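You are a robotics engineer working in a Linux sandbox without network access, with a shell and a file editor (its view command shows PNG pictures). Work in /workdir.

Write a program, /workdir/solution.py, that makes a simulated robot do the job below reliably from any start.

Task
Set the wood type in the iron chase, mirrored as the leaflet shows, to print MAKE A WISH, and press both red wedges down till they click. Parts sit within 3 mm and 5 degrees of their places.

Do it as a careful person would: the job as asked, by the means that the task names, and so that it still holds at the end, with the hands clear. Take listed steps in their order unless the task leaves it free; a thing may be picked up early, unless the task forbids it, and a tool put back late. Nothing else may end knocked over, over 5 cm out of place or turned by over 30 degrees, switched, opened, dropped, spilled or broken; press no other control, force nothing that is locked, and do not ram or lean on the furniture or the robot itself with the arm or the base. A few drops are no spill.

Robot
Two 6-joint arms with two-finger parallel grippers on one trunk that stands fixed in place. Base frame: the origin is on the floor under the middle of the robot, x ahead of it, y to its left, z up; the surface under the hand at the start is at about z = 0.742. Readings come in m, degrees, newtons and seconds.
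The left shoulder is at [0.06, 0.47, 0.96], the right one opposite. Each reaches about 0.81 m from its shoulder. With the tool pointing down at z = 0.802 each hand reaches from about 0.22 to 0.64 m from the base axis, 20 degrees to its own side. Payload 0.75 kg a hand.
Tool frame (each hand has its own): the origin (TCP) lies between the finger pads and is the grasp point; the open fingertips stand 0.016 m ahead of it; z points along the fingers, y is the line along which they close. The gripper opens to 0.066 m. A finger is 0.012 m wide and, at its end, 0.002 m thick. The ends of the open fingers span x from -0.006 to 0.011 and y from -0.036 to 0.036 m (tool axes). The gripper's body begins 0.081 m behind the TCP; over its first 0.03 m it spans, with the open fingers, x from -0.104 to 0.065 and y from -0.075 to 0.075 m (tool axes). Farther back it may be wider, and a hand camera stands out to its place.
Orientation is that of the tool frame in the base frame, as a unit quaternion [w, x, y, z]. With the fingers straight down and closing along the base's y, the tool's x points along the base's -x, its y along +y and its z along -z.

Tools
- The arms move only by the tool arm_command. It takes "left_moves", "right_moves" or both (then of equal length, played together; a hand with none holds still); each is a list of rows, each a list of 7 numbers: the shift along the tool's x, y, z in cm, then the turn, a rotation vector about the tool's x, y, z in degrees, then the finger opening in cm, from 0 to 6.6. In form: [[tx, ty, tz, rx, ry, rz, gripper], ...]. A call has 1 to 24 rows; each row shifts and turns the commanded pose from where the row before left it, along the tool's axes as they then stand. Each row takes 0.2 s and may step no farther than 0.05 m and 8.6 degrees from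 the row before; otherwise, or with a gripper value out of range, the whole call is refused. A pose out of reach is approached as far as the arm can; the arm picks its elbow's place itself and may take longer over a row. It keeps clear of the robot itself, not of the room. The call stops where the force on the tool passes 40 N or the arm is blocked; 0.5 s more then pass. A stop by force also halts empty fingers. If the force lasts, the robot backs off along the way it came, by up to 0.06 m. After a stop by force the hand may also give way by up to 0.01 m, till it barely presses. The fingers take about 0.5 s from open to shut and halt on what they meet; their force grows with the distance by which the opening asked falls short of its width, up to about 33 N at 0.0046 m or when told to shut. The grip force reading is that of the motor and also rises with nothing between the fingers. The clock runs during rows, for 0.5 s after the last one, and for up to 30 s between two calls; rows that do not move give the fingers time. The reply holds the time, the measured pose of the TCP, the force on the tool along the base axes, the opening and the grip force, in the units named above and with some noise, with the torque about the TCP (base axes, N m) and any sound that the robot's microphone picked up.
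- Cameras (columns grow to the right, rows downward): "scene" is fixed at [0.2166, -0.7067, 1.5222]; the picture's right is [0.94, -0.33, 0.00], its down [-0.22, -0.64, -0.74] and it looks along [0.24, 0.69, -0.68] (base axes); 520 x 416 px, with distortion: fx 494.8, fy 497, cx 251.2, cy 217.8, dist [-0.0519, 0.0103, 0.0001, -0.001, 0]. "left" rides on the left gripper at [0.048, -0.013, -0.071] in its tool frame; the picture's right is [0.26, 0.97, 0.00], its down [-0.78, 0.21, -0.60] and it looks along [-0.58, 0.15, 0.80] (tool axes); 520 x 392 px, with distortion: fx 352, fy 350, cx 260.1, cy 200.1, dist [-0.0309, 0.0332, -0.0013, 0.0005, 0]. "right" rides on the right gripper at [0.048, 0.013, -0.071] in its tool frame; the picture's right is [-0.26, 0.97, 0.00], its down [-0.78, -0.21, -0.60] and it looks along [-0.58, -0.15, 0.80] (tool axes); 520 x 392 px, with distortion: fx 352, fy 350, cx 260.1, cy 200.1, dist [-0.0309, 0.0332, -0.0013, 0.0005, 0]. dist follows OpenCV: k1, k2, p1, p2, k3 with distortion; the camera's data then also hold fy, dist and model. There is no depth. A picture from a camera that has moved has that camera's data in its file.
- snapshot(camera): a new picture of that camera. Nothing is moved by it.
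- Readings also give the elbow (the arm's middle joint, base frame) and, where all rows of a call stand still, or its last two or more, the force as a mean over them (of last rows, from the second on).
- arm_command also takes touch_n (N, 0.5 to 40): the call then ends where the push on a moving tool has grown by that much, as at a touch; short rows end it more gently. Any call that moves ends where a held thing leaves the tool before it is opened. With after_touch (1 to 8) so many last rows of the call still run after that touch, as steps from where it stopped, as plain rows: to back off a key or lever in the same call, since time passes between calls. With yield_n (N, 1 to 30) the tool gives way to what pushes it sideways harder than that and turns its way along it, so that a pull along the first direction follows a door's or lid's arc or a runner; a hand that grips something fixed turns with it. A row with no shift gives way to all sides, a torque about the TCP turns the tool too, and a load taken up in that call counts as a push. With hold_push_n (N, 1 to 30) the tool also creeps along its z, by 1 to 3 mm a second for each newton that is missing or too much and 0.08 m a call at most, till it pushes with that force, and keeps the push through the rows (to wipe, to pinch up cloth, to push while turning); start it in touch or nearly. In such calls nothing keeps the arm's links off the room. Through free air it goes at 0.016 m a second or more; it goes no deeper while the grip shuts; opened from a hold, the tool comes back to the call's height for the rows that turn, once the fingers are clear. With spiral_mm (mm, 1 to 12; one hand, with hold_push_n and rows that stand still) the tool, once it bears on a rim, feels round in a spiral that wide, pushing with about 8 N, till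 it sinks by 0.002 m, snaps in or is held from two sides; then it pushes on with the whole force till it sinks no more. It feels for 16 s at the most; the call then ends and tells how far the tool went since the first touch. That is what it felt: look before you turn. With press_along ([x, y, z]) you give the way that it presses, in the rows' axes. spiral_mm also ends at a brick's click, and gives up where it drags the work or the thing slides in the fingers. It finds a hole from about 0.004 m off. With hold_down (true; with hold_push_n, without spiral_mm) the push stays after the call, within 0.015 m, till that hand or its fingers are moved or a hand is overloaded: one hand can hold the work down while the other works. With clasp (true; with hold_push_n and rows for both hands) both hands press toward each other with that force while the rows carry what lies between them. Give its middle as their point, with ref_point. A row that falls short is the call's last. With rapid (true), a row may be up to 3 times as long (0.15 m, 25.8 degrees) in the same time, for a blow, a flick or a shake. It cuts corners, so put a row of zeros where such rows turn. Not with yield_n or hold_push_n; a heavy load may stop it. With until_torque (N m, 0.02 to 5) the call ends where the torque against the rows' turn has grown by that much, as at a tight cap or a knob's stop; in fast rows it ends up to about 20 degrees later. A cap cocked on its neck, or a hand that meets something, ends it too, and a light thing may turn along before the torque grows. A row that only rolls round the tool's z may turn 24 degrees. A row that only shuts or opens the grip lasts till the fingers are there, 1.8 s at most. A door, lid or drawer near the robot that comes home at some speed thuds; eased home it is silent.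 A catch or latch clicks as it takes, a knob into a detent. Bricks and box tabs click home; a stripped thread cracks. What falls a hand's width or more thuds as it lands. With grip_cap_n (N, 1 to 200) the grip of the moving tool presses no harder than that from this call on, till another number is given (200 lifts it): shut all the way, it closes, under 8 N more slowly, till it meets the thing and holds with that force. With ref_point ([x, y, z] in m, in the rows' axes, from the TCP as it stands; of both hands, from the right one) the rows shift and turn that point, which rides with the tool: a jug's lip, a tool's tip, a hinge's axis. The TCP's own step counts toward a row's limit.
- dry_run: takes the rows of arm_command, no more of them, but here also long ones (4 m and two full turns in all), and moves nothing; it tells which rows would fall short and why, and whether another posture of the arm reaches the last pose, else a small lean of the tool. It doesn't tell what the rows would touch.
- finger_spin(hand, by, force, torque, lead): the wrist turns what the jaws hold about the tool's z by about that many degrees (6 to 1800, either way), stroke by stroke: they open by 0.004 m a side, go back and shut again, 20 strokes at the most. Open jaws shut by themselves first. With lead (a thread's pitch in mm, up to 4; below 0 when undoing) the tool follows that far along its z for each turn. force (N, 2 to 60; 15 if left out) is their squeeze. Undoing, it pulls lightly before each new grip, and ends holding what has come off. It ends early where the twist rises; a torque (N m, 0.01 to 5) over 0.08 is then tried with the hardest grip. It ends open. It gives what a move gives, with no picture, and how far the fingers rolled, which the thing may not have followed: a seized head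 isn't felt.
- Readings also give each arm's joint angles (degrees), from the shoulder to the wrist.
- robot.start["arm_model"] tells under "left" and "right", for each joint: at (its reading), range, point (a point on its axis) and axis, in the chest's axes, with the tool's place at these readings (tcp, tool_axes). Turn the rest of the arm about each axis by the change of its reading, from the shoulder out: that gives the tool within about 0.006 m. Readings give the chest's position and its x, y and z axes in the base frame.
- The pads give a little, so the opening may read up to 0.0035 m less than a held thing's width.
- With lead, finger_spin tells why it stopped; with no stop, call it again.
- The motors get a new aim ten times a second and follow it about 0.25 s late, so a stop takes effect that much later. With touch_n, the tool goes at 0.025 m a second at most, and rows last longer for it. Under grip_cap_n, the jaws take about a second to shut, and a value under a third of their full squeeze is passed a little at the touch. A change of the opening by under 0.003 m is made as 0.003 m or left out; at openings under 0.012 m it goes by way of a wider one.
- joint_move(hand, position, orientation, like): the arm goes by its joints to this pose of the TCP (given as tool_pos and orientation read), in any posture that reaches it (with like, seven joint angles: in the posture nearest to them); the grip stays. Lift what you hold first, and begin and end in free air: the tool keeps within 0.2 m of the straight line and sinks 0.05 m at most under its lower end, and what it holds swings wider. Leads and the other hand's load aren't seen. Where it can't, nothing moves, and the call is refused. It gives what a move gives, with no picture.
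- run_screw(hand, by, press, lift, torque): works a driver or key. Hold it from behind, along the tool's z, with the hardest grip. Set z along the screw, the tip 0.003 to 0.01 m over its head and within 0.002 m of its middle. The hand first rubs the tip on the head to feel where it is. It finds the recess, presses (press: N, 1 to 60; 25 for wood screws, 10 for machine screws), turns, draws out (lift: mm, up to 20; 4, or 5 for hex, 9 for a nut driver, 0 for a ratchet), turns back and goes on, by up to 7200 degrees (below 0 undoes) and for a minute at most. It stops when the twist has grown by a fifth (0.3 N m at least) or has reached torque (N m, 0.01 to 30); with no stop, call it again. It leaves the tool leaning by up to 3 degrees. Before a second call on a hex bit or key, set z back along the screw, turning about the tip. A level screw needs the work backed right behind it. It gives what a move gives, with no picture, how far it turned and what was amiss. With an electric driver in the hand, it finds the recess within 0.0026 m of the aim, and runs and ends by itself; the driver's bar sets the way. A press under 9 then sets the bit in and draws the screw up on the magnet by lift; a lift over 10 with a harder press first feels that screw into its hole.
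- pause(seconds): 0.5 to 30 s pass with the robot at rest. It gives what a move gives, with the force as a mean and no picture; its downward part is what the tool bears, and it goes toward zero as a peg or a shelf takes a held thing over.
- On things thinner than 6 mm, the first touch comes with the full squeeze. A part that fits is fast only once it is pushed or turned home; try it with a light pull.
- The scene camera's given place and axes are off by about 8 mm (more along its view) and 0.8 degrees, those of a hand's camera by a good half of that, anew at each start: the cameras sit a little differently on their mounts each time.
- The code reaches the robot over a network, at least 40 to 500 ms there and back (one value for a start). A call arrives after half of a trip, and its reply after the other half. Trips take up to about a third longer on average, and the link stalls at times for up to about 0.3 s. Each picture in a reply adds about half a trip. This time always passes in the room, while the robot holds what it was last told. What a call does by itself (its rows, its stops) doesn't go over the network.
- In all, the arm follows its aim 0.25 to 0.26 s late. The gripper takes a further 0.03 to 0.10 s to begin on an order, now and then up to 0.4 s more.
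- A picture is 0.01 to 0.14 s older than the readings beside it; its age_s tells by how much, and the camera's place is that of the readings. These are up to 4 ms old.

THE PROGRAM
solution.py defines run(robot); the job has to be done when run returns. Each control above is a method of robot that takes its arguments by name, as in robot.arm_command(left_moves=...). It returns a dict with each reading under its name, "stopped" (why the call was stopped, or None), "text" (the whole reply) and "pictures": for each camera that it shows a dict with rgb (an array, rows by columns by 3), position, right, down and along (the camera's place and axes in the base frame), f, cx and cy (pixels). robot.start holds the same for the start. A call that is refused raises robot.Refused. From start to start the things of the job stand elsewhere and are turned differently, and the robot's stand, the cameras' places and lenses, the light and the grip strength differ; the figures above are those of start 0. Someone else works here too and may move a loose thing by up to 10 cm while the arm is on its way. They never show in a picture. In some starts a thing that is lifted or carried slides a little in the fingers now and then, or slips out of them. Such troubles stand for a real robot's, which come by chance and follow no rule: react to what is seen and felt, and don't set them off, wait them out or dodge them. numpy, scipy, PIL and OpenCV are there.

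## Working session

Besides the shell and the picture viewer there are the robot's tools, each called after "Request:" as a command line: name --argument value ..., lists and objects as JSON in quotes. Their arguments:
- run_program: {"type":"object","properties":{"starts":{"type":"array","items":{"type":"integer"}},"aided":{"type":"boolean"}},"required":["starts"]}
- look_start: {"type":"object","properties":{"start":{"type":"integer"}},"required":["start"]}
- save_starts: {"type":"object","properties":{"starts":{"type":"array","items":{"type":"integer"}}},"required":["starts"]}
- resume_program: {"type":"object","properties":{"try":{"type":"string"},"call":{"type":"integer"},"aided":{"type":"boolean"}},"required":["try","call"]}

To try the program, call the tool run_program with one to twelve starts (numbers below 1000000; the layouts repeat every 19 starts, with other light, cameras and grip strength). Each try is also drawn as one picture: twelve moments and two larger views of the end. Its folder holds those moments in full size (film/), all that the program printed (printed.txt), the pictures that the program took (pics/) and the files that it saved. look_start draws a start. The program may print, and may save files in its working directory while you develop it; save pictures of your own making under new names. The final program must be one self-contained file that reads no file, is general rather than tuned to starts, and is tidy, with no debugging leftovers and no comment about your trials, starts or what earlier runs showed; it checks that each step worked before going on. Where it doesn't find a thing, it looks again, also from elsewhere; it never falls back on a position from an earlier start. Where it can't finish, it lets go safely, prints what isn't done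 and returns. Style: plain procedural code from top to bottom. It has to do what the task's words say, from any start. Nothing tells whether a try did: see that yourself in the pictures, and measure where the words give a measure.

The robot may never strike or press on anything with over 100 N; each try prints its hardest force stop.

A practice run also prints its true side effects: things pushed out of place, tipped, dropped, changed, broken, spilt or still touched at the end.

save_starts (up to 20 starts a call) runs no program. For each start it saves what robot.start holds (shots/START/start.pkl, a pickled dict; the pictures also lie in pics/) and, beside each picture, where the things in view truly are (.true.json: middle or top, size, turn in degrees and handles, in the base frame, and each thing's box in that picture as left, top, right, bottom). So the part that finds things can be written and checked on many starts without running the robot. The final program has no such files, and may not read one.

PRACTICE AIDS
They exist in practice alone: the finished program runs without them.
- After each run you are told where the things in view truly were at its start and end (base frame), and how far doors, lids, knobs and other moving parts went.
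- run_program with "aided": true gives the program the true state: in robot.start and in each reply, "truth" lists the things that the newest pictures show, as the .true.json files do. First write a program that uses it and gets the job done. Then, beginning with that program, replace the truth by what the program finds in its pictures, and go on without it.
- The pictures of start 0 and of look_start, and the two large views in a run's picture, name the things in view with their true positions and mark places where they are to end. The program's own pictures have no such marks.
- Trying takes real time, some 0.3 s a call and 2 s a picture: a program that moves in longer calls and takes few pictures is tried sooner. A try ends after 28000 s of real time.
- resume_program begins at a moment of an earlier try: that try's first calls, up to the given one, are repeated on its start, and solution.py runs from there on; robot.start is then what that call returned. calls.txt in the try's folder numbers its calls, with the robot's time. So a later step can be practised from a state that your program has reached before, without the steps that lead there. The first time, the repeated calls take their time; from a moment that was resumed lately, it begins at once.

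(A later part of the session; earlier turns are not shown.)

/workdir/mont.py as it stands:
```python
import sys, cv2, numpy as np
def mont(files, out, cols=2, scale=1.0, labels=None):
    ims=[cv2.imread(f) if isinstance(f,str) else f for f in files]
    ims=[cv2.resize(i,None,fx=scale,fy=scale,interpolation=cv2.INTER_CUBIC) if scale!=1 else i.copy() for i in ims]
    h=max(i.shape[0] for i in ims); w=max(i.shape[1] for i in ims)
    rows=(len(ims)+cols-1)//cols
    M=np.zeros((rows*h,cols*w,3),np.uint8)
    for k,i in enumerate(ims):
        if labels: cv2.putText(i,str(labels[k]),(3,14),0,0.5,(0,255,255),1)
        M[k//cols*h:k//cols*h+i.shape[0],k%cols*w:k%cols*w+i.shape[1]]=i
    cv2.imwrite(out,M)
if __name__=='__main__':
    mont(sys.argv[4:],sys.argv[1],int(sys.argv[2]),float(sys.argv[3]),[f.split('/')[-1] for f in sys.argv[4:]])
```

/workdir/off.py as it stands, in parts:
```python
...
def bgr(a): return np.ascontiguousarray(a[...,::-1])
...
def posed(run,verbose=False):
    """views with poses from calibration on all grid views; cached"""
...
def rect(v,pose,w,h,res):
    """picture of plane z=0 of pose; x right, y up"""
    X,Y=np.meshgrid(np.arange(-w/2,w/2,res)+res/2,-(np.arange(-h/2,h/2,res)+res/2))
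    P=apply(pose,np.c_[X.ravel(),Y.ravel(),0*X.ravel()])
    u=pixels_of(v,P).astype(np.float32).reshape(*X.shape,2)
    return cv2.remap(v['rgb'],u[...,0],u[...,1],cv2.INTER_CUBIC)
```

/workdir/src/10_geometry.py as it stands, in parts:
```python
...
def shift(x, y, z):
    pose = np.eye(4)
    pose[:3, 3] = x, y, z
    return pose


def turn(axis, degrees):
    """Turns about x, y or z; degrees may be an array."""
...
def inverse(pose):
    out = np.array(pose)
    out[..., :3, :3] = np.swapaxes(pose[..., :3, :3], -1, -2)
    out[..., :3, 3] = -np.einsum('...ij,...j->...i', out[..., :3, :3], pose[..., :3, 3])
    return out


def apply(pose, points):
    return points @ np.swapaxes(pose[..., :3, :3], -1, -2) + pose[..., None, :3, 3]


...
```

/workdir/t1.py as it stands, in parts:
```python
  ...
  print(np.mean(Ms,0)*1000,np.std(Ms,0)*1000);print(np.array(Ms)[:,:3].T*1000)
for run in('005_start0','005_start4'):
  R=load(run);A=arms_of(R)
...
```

View /workdir/v/a.png

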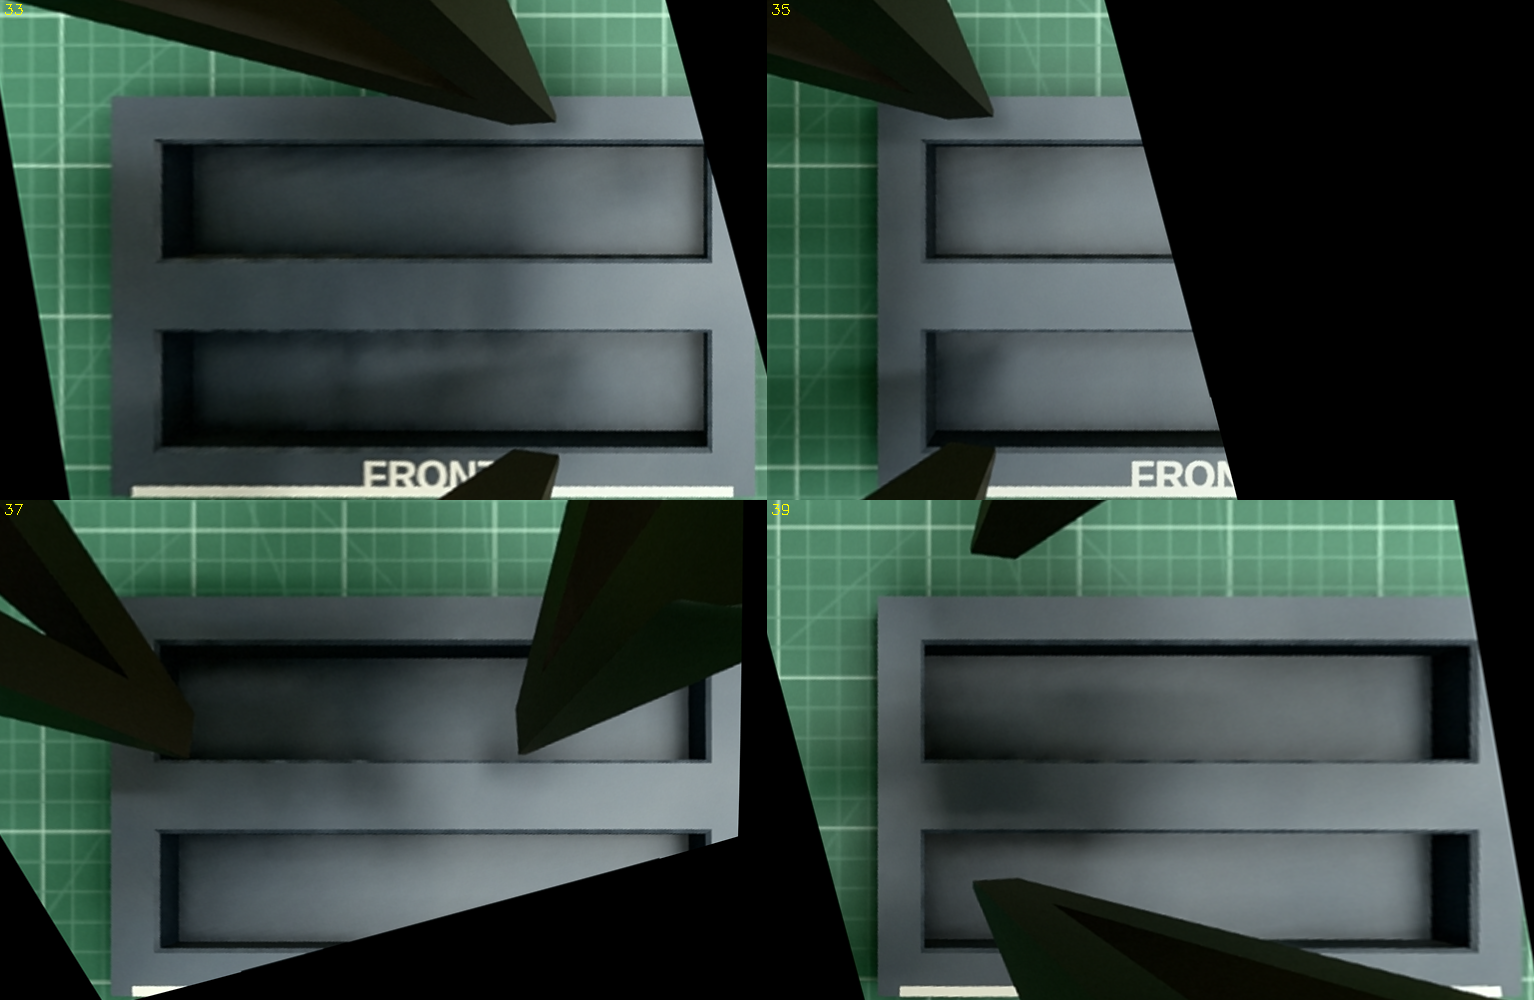

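```bash
cd /workdir && cat > t.py <<'E'
exec(open('off.py').read())
from scipy.signal import find_peaks
for run in('005_start0','005_start4'):
  V,A,T=posed(run)
  c=[t for t in T if 'chase' in t['name']][0]['centre']
  W=[v for v in V if v.get('tag')=='iron chase']
  o={'005_start0':(-0.014,-0.0153),'005_start4':(0,0)}[run]
  P=shift(c[0]+o[0],c[1]+o[1],0.758)@turn('z',-90)
  if run=='005_start4': mont([bgr(rect(v,P,0.26,0.17,0.0004)) for v in W[:4]],'v/a.png',2);break
  for v in W:
    if v['grid']: v['pose']=v['grid'][0]
    im=np.log(rect(v,P,0.22,0.14,0.0001).sum(2,dtype=float)+20)
    cam=apply(inverse(P),v['pose'][None,:3,3])[0]*1000
    print(v['n'],'cam',cam)
    def edges(p,x):
        g=np.gradient(cv2.GaussianBlur(p[None],(0,0),1.0)[0]);k=find_peaks(np.abs(g),height=0.006,distance=5)[0]
        return ' '.join(f'{x[i]:.1f}({g[i]*100:+.0f})' for i in k)
    ys=-(np.arange(1400)*0.1-70+0.05);xs=np.arange(2200)*0.1-110+0.05
    x0={33:-40,35:-75,37:0,39:30,41:20}[v['n']];i=int((x0+110)*10)
    print('  across',edges(im[:,i-60:i+60].mean(1),ys))
    for y0 in(28,-28):
        j=int((70-y0)*10);print('  along',edges(im[j-50:j+50].mean(0),xs))
E
python3 t.py
```

```text
33 cam [ 62.9   31.8  152.17]
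  across 69.4(-1) 68.0(+7) 66.9(+7) 65.2(-1) 62.4(-1) 60.2(+3) 47.2(-5) 45.8(-14) 45.0(+10) 42.7(+2) 37.6(+1) 18.9(-1) 18.0(-1) 15.1(-1) 14.2(-2) 12.7(+3) 11.5(+11) 10.0(+2) -9.9(-7) -11.4(+1) -13.0(+1) -13.8(+1) -15.2(+1) -16.3(+1) -17.3(+1) -28.3(-1) -29.8(-1) -34.5(-1) -38.2(-3) -40.2(-8) -41.2(+2) -42.7(+1) -44.0(-2) -44.9(+19) -47.0(+1) -55.8(-2) -56.8(+14) -59.0(+1) -60.4(-13) -61.5(+1) -68.6(+2) -69.8(-1)
  along -103.5(+2) -102.4(-2) -100.9(-1) -97.0(+1) -81.5(-12) -80.4(+1) -78.0(-1) -75.8(-2) -73.5(-2) -72.4(+7) -70.0(+2) -69.5(+2) -67.5(+1) -66.5(+1) 76.7(-1) 77.2(-1) 77.8(-1) 79.0(-1) 80.9(-21) 81.9(+19) 82.7(-2) 83.3(+15) 85.3(-12) 85.9(-12) 86.5(-12)
  along -103.5(+1) -102.2(-2) -81.5(-11) -80.2(+1) -79.0(-1) -78.2(-1) -77.0(-1) -75.6(-2) -75.0(-1) -73.5(-1) -72.4(+6) -69.0(+2) -67.8(+1) -67.0(+1) 76.5(-1) 77.5(-1) 78.0(-1) 79.2(-1) 81.0(-20) 81.9(+21) 82.7(-1) 83.3(+12) 96.3(-3) 97.0(-1) 100.5(-11) 101.0(-11) 101.7(-11) 102.5(-9)
35 cam [-36.21  32.54 151.88]
  across 69.8(-1) 68.7(-1) 68.2(-1) 67.0(-1) 65.9(-1) 64.9(-1) 64.4(-1) 63.4(-1) 62.4(-1) 61.2(-1) 55.2(-1) 53.5(+16) 48.0(+1) 47.0(-9) 45.8(-20) 45.0(+18) 43.4(+1) 42.5(+1) 36.9(+1) 30.5(+1) 14.6(-1) 12.6(-13) 11.5(+18) 10.0(+6) -10.0(-9) -37.7(-1) -40.2(-18) -41.0(+3) -42.5(+1) -43.7(+3) -44.9(+6) -46.7(-2) -63.5(+1)
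  along -104.0(+1) -102.5(-3) -99.5(-2) -98.2(-2) -97.2(+13) -82.5(-13) -80.5(-2) -79.7(+11) -77.6(+1) -76.1(+1) -75.1(+1) -13.1(-12) -12.6(-12) -11.9(-12)
  along -102.5(-3) -100.4(-2) -99.7(-2) -99.2(-2) -98.0(-1) -97.2(+12) -84.2(-2) -82.5(-8) -80.5(-2) -79.5(+5) -78.2(+1) -77.5(+1) -76.5(+1) -75.0(+1) -74.4(+1) -67.2(+1) -64.4(+1) 1.7(-12) 2.3(-12) 3.4(-11)
37 cam [  3.68 -15.12 151.03]
  across 62.5(+1) 61.2(-2) 60.2(+3) 47.0(-9) 45.2(-19) 44.5(+2) 42.5(-4) 41.8(+24) 39.7(+1) 38.8(+1) 10.9(-5) 10.1(+8) -9.9(-10) -10.9(-5) -11.4(+10) -12.6(+1) -35.9(-10) -37.0(-9) -37.9(-9)
  along -80.0(-1) -76.0(+1) -75.0(+2) -73.8(+1) -72.1(+2) 24.8(-12) 25.8(-6) 26.6(+1) 30.3(-1) 34.6(+1) 37.9(+1) 39.6(+1) 41.5(+1) 51.5(+1) 52.5(+1) 53.5(+1) 55.5(+1) 56.0(+1) 57.3(+1) 59.3(+1) 61.3(+1) 62.4(+1) 63.4(+1) 64.0(+1) 65.3(+1) 66.0(+1) 67.5(+1) 69.5(+1) 72.0(-1) 72.8(-1) 74.0(-1) 74.7(-1) 76.5(-26) 77.2(+4) 78.0(+2) 79.4(+1) 80.5(-3) 81.3(+24) 82.4(-1) 83.2(+9) 91.5(+2) 92.0(-79)
  along -109.0(+2) -108.0(-2) -101.0(-1) -100.2(+1) -98.5(-2) -97.0(+8) -84.2(-1) -82.2(-17) -81.4(+1) -80.0(-1) -78.5(-2) -77.5(-2) -76.8(+14) -75.1(+2) -72.4(+1) 15.4(-1) 16.9(-1) 17.7(-1) 18.4(-1) 19.5(-1) 20.3(-1) 21.1(-1) 22.1(-1) 23.1(-1) 24.0(-1) 24.8(-1) 25.5(-1) 26.1(-1) 27.3(-1) 28.5(-1) 29.1(-1) 29.9(-1) 31.0(-1) 31.8(-1) 33.3(-1) 34.4(-1) 36.1(-1) 37.3(-1) 38.5(-1) 39.1(-1) 39.9(-1) 40.6(-1) 41.4(-1) 42.4(-1) 43.0(-1) 44.4(-1) 45.2(-1) 45.8(-1) 46.5(-1) 47.2(-1) 47.8(-1) 48.4(-1) 49.5(-1) 50.3(-1)
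39 cam [-95.41  -4.72 149.63]
  across 63.4(+1) 62.1(-1) 60.1(+1) 47.0(-8) 45.2(-19) 44.4(+2) 43.5(-5) 42.7(+25) 10.9(-4) 10.0(+7) -10.1(-10) -11.0(+7) -43.0(-18) -43.9(+2) -45.4(+6) -46.7(-4) -52.0(-3) -54.7(-2) -61.3(-1) -63.1(+1) -63.8(-1)
  along -109.7(+1) -108.0(-2) -101.8(-1) -100.2(+1) -99.2(-4) -98.0(-5) -97.2(+19) -96.4(-1) -84.2(-8) -83.0(-5) 63.9(-1) 66.3(-2) 69.4(-16) 70.7(+3) 72.9(+1) 73.4(+1) 74.5(+1) 75.2(+1) 75.7(+1) 79.0(-2) 80.2(+14) 82.0(-1) 83.3(+5) 86.4(-19)
  along -109.4(+10) -108.0(-2) -101.0(-1) -100.2(+1) -99.2(-4) -97.9(-4) -97.2(+20) -96.4(-1) -84.2(-5) -83.0(-6) -82.4(+1) -81.5(+1) -80.5(+1) -79.5(+1) -68.4(-5) -67.4(-3) -66.6(-3) -52.9(+1) -49.5(+1) -42.2(+1) -40.2(+1) -38.8(+1) -38.0(+1) -35.0(+1) -34.0(+1) -33.0(+1) -30.8(+1) -28.7(+1) -28.2(+1) -26.6(+1) -25.5(+1) -23.4(+1) 66.0(-2) 69.4(-17) 70.5(+3) 72.2(+1) 73.0(+1) 73.5(+1) 76.2(+1) 79.0(-3) 80.3(+16) 81.9(-1) 83.2(+5) 96.2(-19)
41 cam [ -4.41  -5.33 151.03]
  across 63.5(+1) 62.2(-2) 60.2(+3) 47.0(-10) 45.4(-22) 44.7(+2) 43.2(-6) 42.5(+29) 22.6(-1) 21.2(-1) 19.6(-1) 18.6(-1) 17.6(-1) 16.2(-1) 14.7(-1) 13.6(-1) 12.9(-1) 11.9(-2) 11.1(+7) 10.0(+5) -9.1(+1) -9.9(-12) -10.9(+6) -13.1(+1) -14.2(+1) -14.9(+1) -18.5(+1) -25.6(-5) -39.0(-1) -39.8(-1) -40.5(-1) -42.9(-18) -43.5(+2) -45.2(+18) -46.2(-1) -47.0(+4) -48.4(-1) -49.2(+8) -50.9(-6) -56.2(-2) -56.9(+14) -57.5(-1) -59.3(+1) -60.0(-20) -60.9(+2) -62.0(+1) -63.4(+2) -64.1(-2)
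  along -35.2(+11) -33.8(+11) 70.7(-3) 72.9(-3) 74.0(-4) 75.7(-4) 76.5(+1) 78.5(+2) 79.0(+1) 80.4(-2) 81.3(+17) 82.3(-1) 83.2(+11) 96.3(-2) 98.4(+1) 99.4(-1) 107.0(+4) 108.4(-3)
  along -20.2(+11) -19.4(+11) -18.9(+10) 22.6(-5) 23.6(-3) 24.3(-3) 27.1(+1) 37.4(+1) 43.1(+1) 47.7(+1) 52.0(+1) 53.2(+1) 56.9(+1) 69.4(-1) 73.9(-3) 76.0(-19) 76.9(+2) 77.4(+2) 78.4(+2) 78.9(+1) 80.4(-2) 81.3(+20) 82.4(-1) 83.3(+10) 96.3(-2) 98.4(+1) 99.4(-1) 107.0(+4) 108.4(-3)
```

```bash
cd /workdir && cat > t.py <<'E'
exec(open('off.py').read())
ims=[];lab=[]
for run in('005_start0','005_start4'):
  V,A,T=posed(run)
  for v in V:
    if v.get('tag')!='red wedge': continue
    r=v['rgb'].astype(float);m=((r[...,0]>2*r[...,1])&(r[...,0]>1.8*r[...,2])&(r[...,0]>50)).astype(np.uint8)
    m=cv2.morphologyEx(m,cv2.MORPH_OPEN,np.ones((5,5)))
    n,l,st,ce=cv2.connectedComponentsWithStats(m);k=1+np.argmax(st[1:,4]);x,y=ce[k]
    im=cv2.getRectSubPix(bgr(v['rgb']),(130,130),(x,y));ims.append(im);lab.append(v['n'])
mont(ims,'v/a.png',5,2.4,lab)
E
python3 t.py
```

```text
(no output)
```

View /workdir/v/a.png

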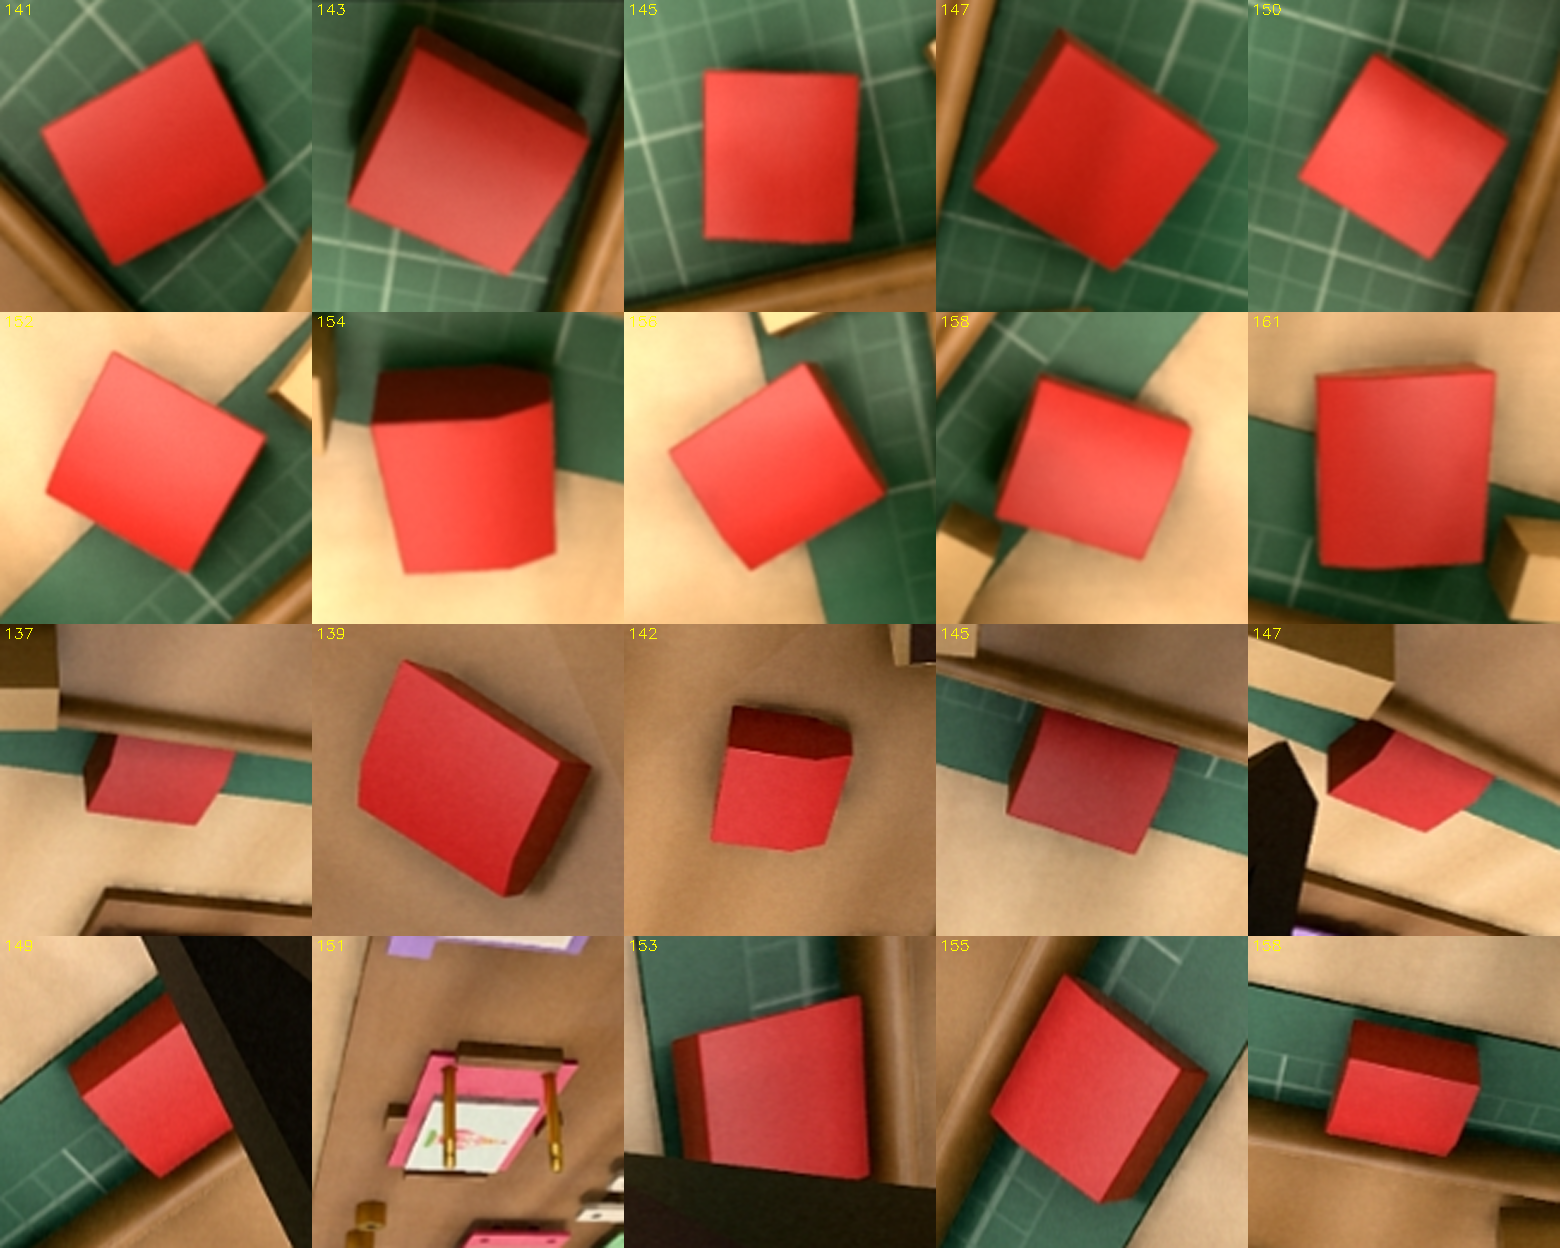

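```bash
cd /workdir && cat > t.py <<'E'
exec(open('off.py').read())
ims=[];lab=[]
V,A,T=posed('005_start0')
seen={}
for v in V:
    tg=v.get('tag') or ''
    if 'block' not in tg: continue
    c=min([t for t in T if t['name']==tg],key=lambda t:np.linalg.norm(np.array(t['centre'][:2])-v['tool'][:2,3]))
    P=shift(c['centre'][0]-0.014,c['centre'][1]-0.0153,c['foot_top_z'][1])@turn('z',c['yaw'])
    ims.append(bgr(rect(v,P,0.05,0.05,0.0002)));lab.append(v['n'])
mont(ims,'v/a.png',6,1.0,lab)
V,A,T=posed('005_start4')
ims=[];lab=[]
for v in V:
    tg=v.get('tag') or ''
    if tg=='fingers' and v['side']=='left': print(v['n'],v['width'])
E
python3 t.py
```

```text
54 0.05
57 0.034
60 0.02
63 0.0
66 0.066
```

View /workdir/v/a.png

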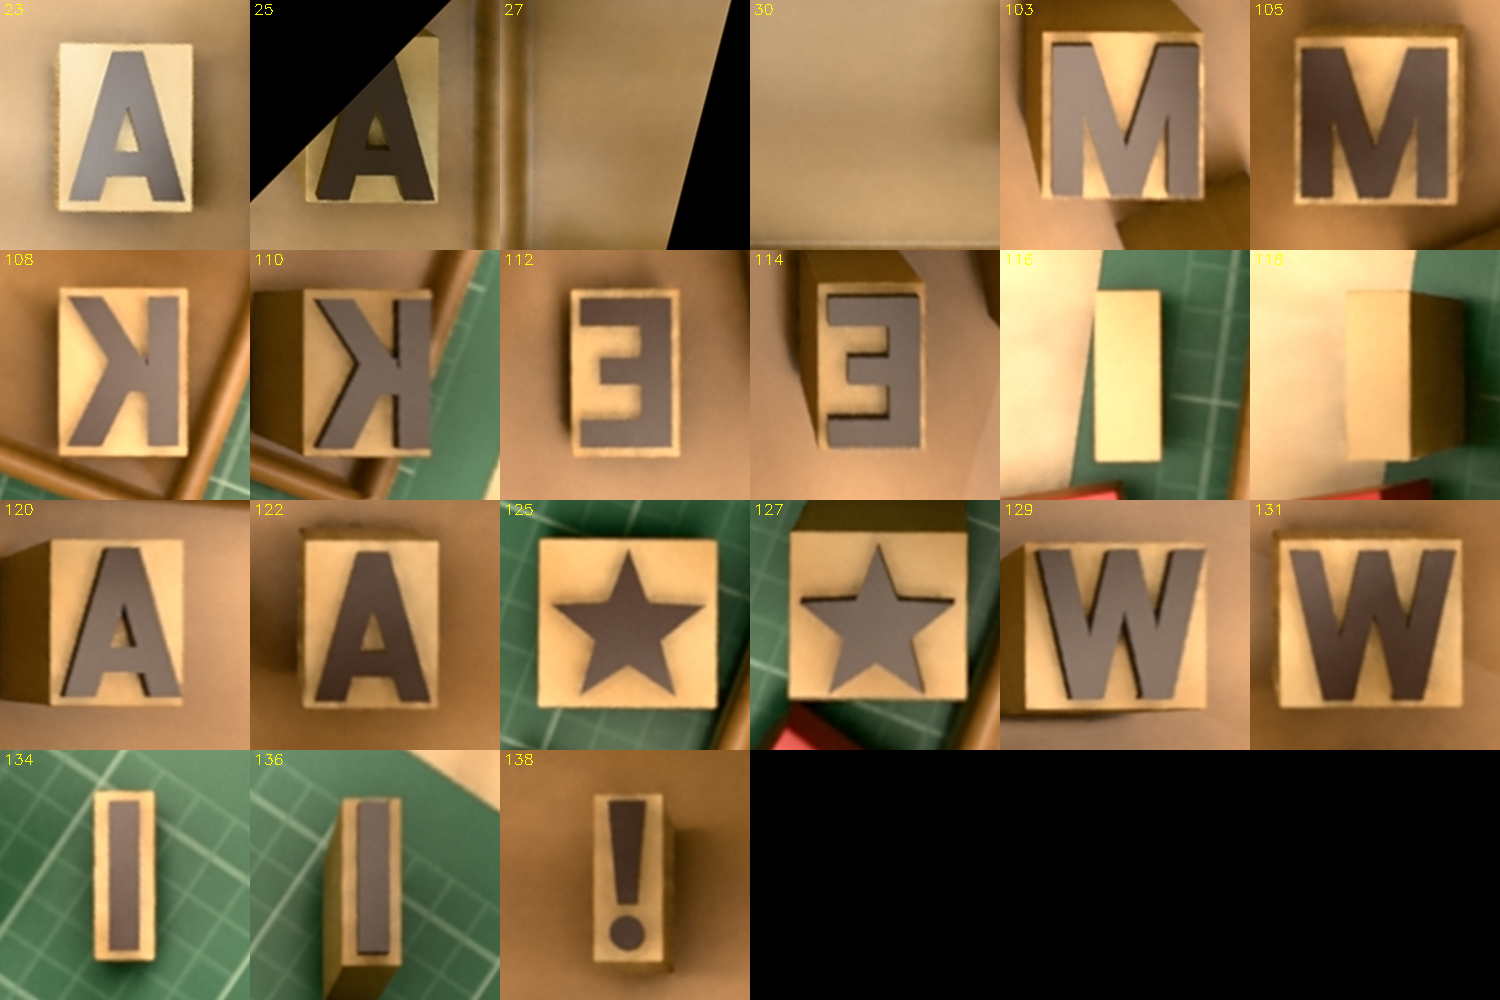

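```bash
cd /workdir && cat > t.py <<'E'
exec(open('off.py').read())
ims=[];lab=[]
for run,o in(('005_start4',(0,0)),('005_start7',(0,0))):
  V,A,T=posed(run)
  for v in V:
    tg=v.get('tag') or ''
    if not any(k in tg for k in('letter s','letter h','excl')): continue
    c=min([t for t in T if t['name']==tg],key=lambda t:np.linalg.norm(np.array(t['centre'][:2])-v['tool'][:2,3]))
    P=shift(c['centre'][0]+o[0],c['centre'][1]+o[1],c['foot_top_z'][1])@turn('z',c['yaw'])
    ims.append(bgr(rect(v,P,0.08,0.08,0.0002)));lab.append(v['n'])
mont(ims,'v/a.png',4,1.0,lab)
E
python3 t.py; ls runs/003_start0/pics | grep png | head -30 | tr '\n' ' '; ls v
```

```text
000_left.png 000_right.png 000_scene.png 002_left.png 004_left.png 006_left.png 009_left.png 011_left.png 013_left.png 016_left.png 018_left.png 019_scene.png 021_left.png 023_left.png 025_left.png 026_scene.png 030_left.png 034_right.png 036_right.png 038_right.png 041_right.png 042_scene.png 044_right.png 046_right.png 049_right.png 052_right.png a.png
b.png
c.png
```

View /workdir/v/a.png

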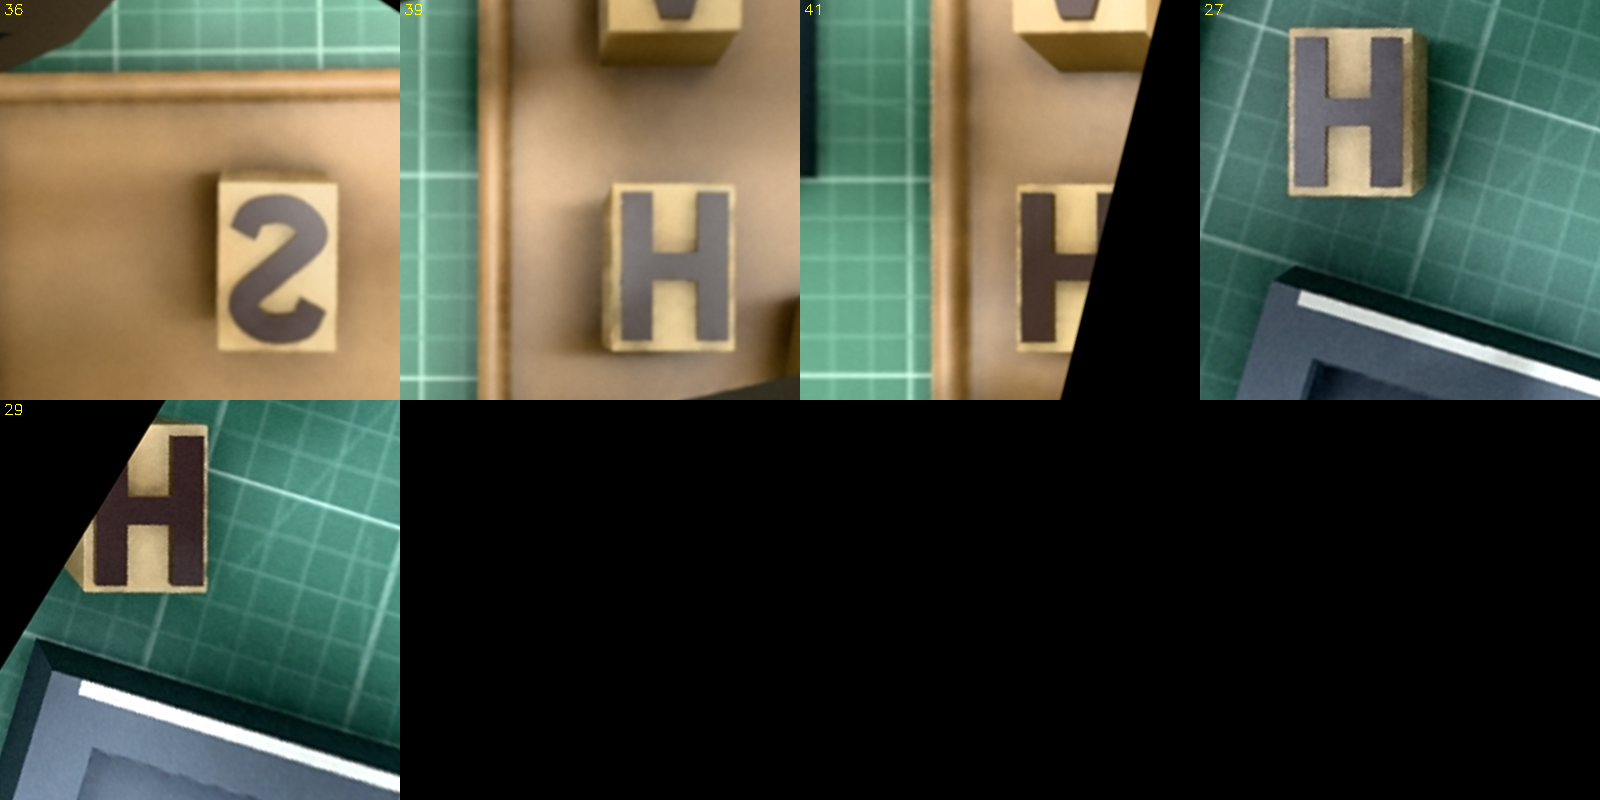

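```bash
cd /workdir && P=runs/003_start0/pics; python3 mont.py v/a.png 4 0.7 $P/002_left.png $P/004_left.png $P/006_left.png $P/030_left.png $P/034_right.png $P/036_right.png $P/038_right.png $P/041_right.png
```

```text
(no output)
```

View /workdir/v/a.png

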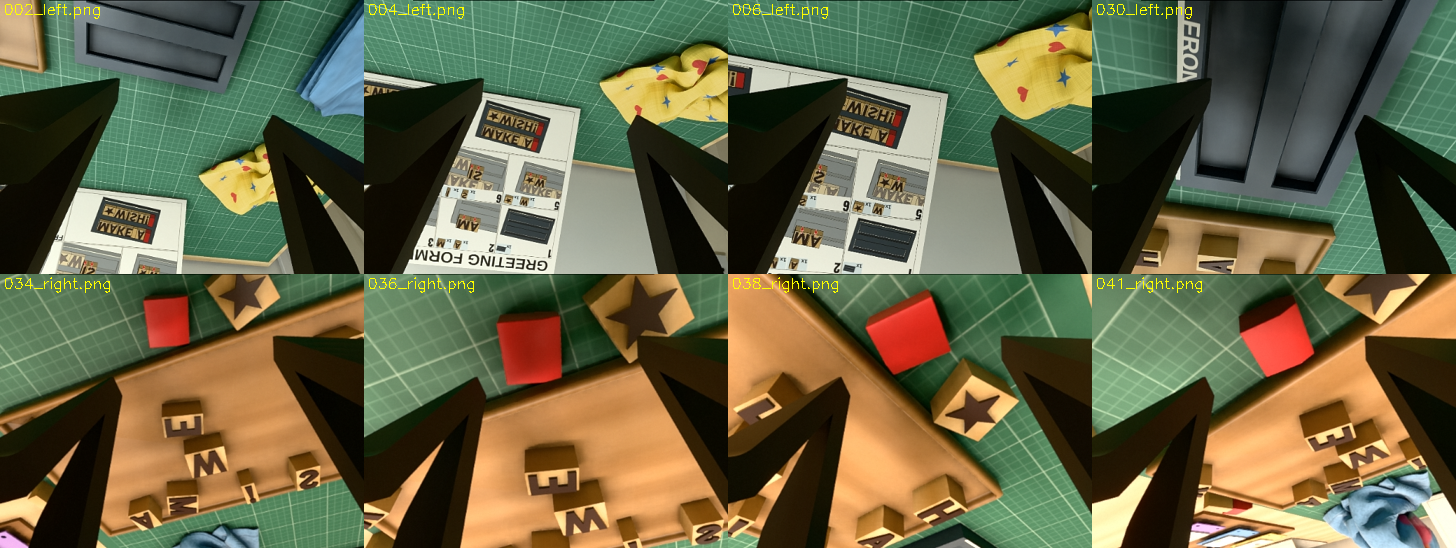

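```bash
cd /workdir && python3 - <<'E'
import cv2,numpy as np
from mont import mont
a=cv2.imread('runs/003_start0/pics/004_left.png')[120:240,155:285][::-1,::-1]
b=cv2.imread('runs/003_start0/pics/006_left.png')[110:230,145:275][::-1,::-1]
mont([np.ascontiguousarray(a),np.ascontiguousarray(b)],'v/a.png',2,5)
E
```

```text
(no output)
```

View /workdir/v/a.png

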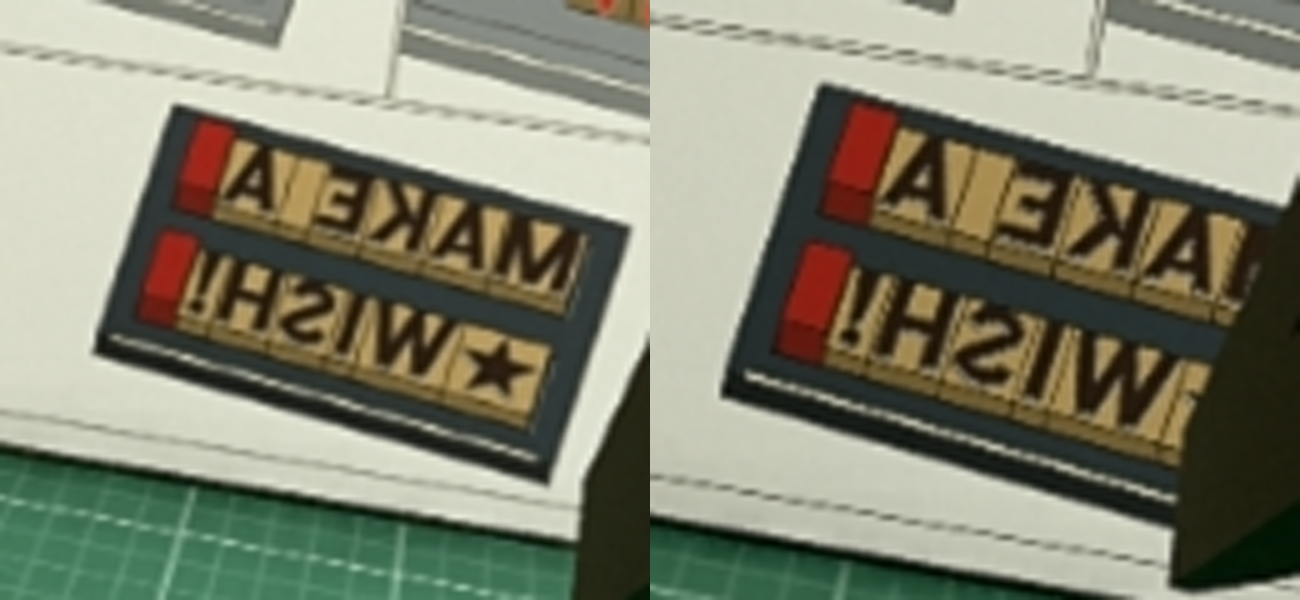

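```bash
cd /workdir && cat > t.py <<'E'
exec(open('off.py').read())
ims=[];lab=[]
V,A,T=posed('005_start0')
for v in V:
    if v.get('tag')!='fingers' or not(v['width']>0.06 or 0.03<v['width']<0.04): continue
    s=1 if v['side']=='left' else -1
    P=v['tool']@shift(0,s*v['width']/2,-0.02)@turn('x',-90)
    v['rgb']=(255*(v['rgb']/255)**0.5).astype(np.uint8)
    im=bgr(rect(v,P,0.08,0.09,0.0002))
    for x in range(-40,41,10): cv2.line(im,(200+x*5,0),(200+x*5,450),(0,255,255) if x==0 else (90,90,90),1)
    for z in range(-60,21,10): cv2.line(im,(0,225+(z+20)*5),(400,225+(z+20)*5),(0,255,255) if z==0 else (90,90,90),1)
    ims.append(im);lab.append(v['n'])
mont(ims,'v/a.png',4,1.0,lab)
E
python3 t.py
```

```text
(no output)
```

View /workdir/v/a.png

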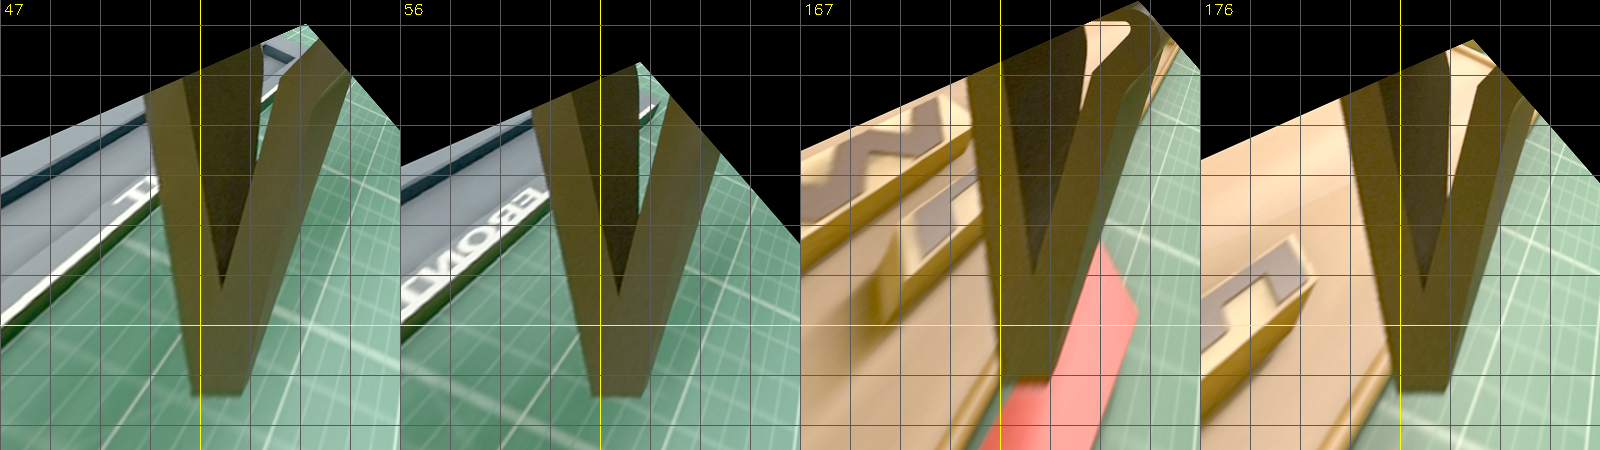

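```bash
cd /workdir && cat > t.py <<'E'
exec(open('off.py').read())
ims=[];lab=[]
V,A,T=posed('005_start0')
for v in V:
    if v.get('tag')!='fingers' or v['side']!='left' or v['width']>0.06: continue
    P=v['tool']@shift(0.0075,0,0.015)@turn('y',-13)@shift(0,0,-0.035)@turn('z',90)@turn('x',-90)
    v['rgb']=(255*(v['rgb']/255)**0.5).astype(np.uint8)
    im=bgr(rect(v,P,0.09,0.09,0.00025))
    for x in range(-40,41,10): cv2.line(im,(180+x*4,0),(180+x*4,450),(0,255,255) if x==0 else (90,90,90),1)
    for z in range(-80,1,10): cv2.line(im,(0,180+(z+35)*4),(400,180+(z+35)*4),(0,255,255) if z==0 else (90,90,90),1)
    ims.append(im);lab.append(v['width'])
mont(ims,'v/a.png',4,1.0,lab)
E
python3 t.py
```

```text
(no output)
```

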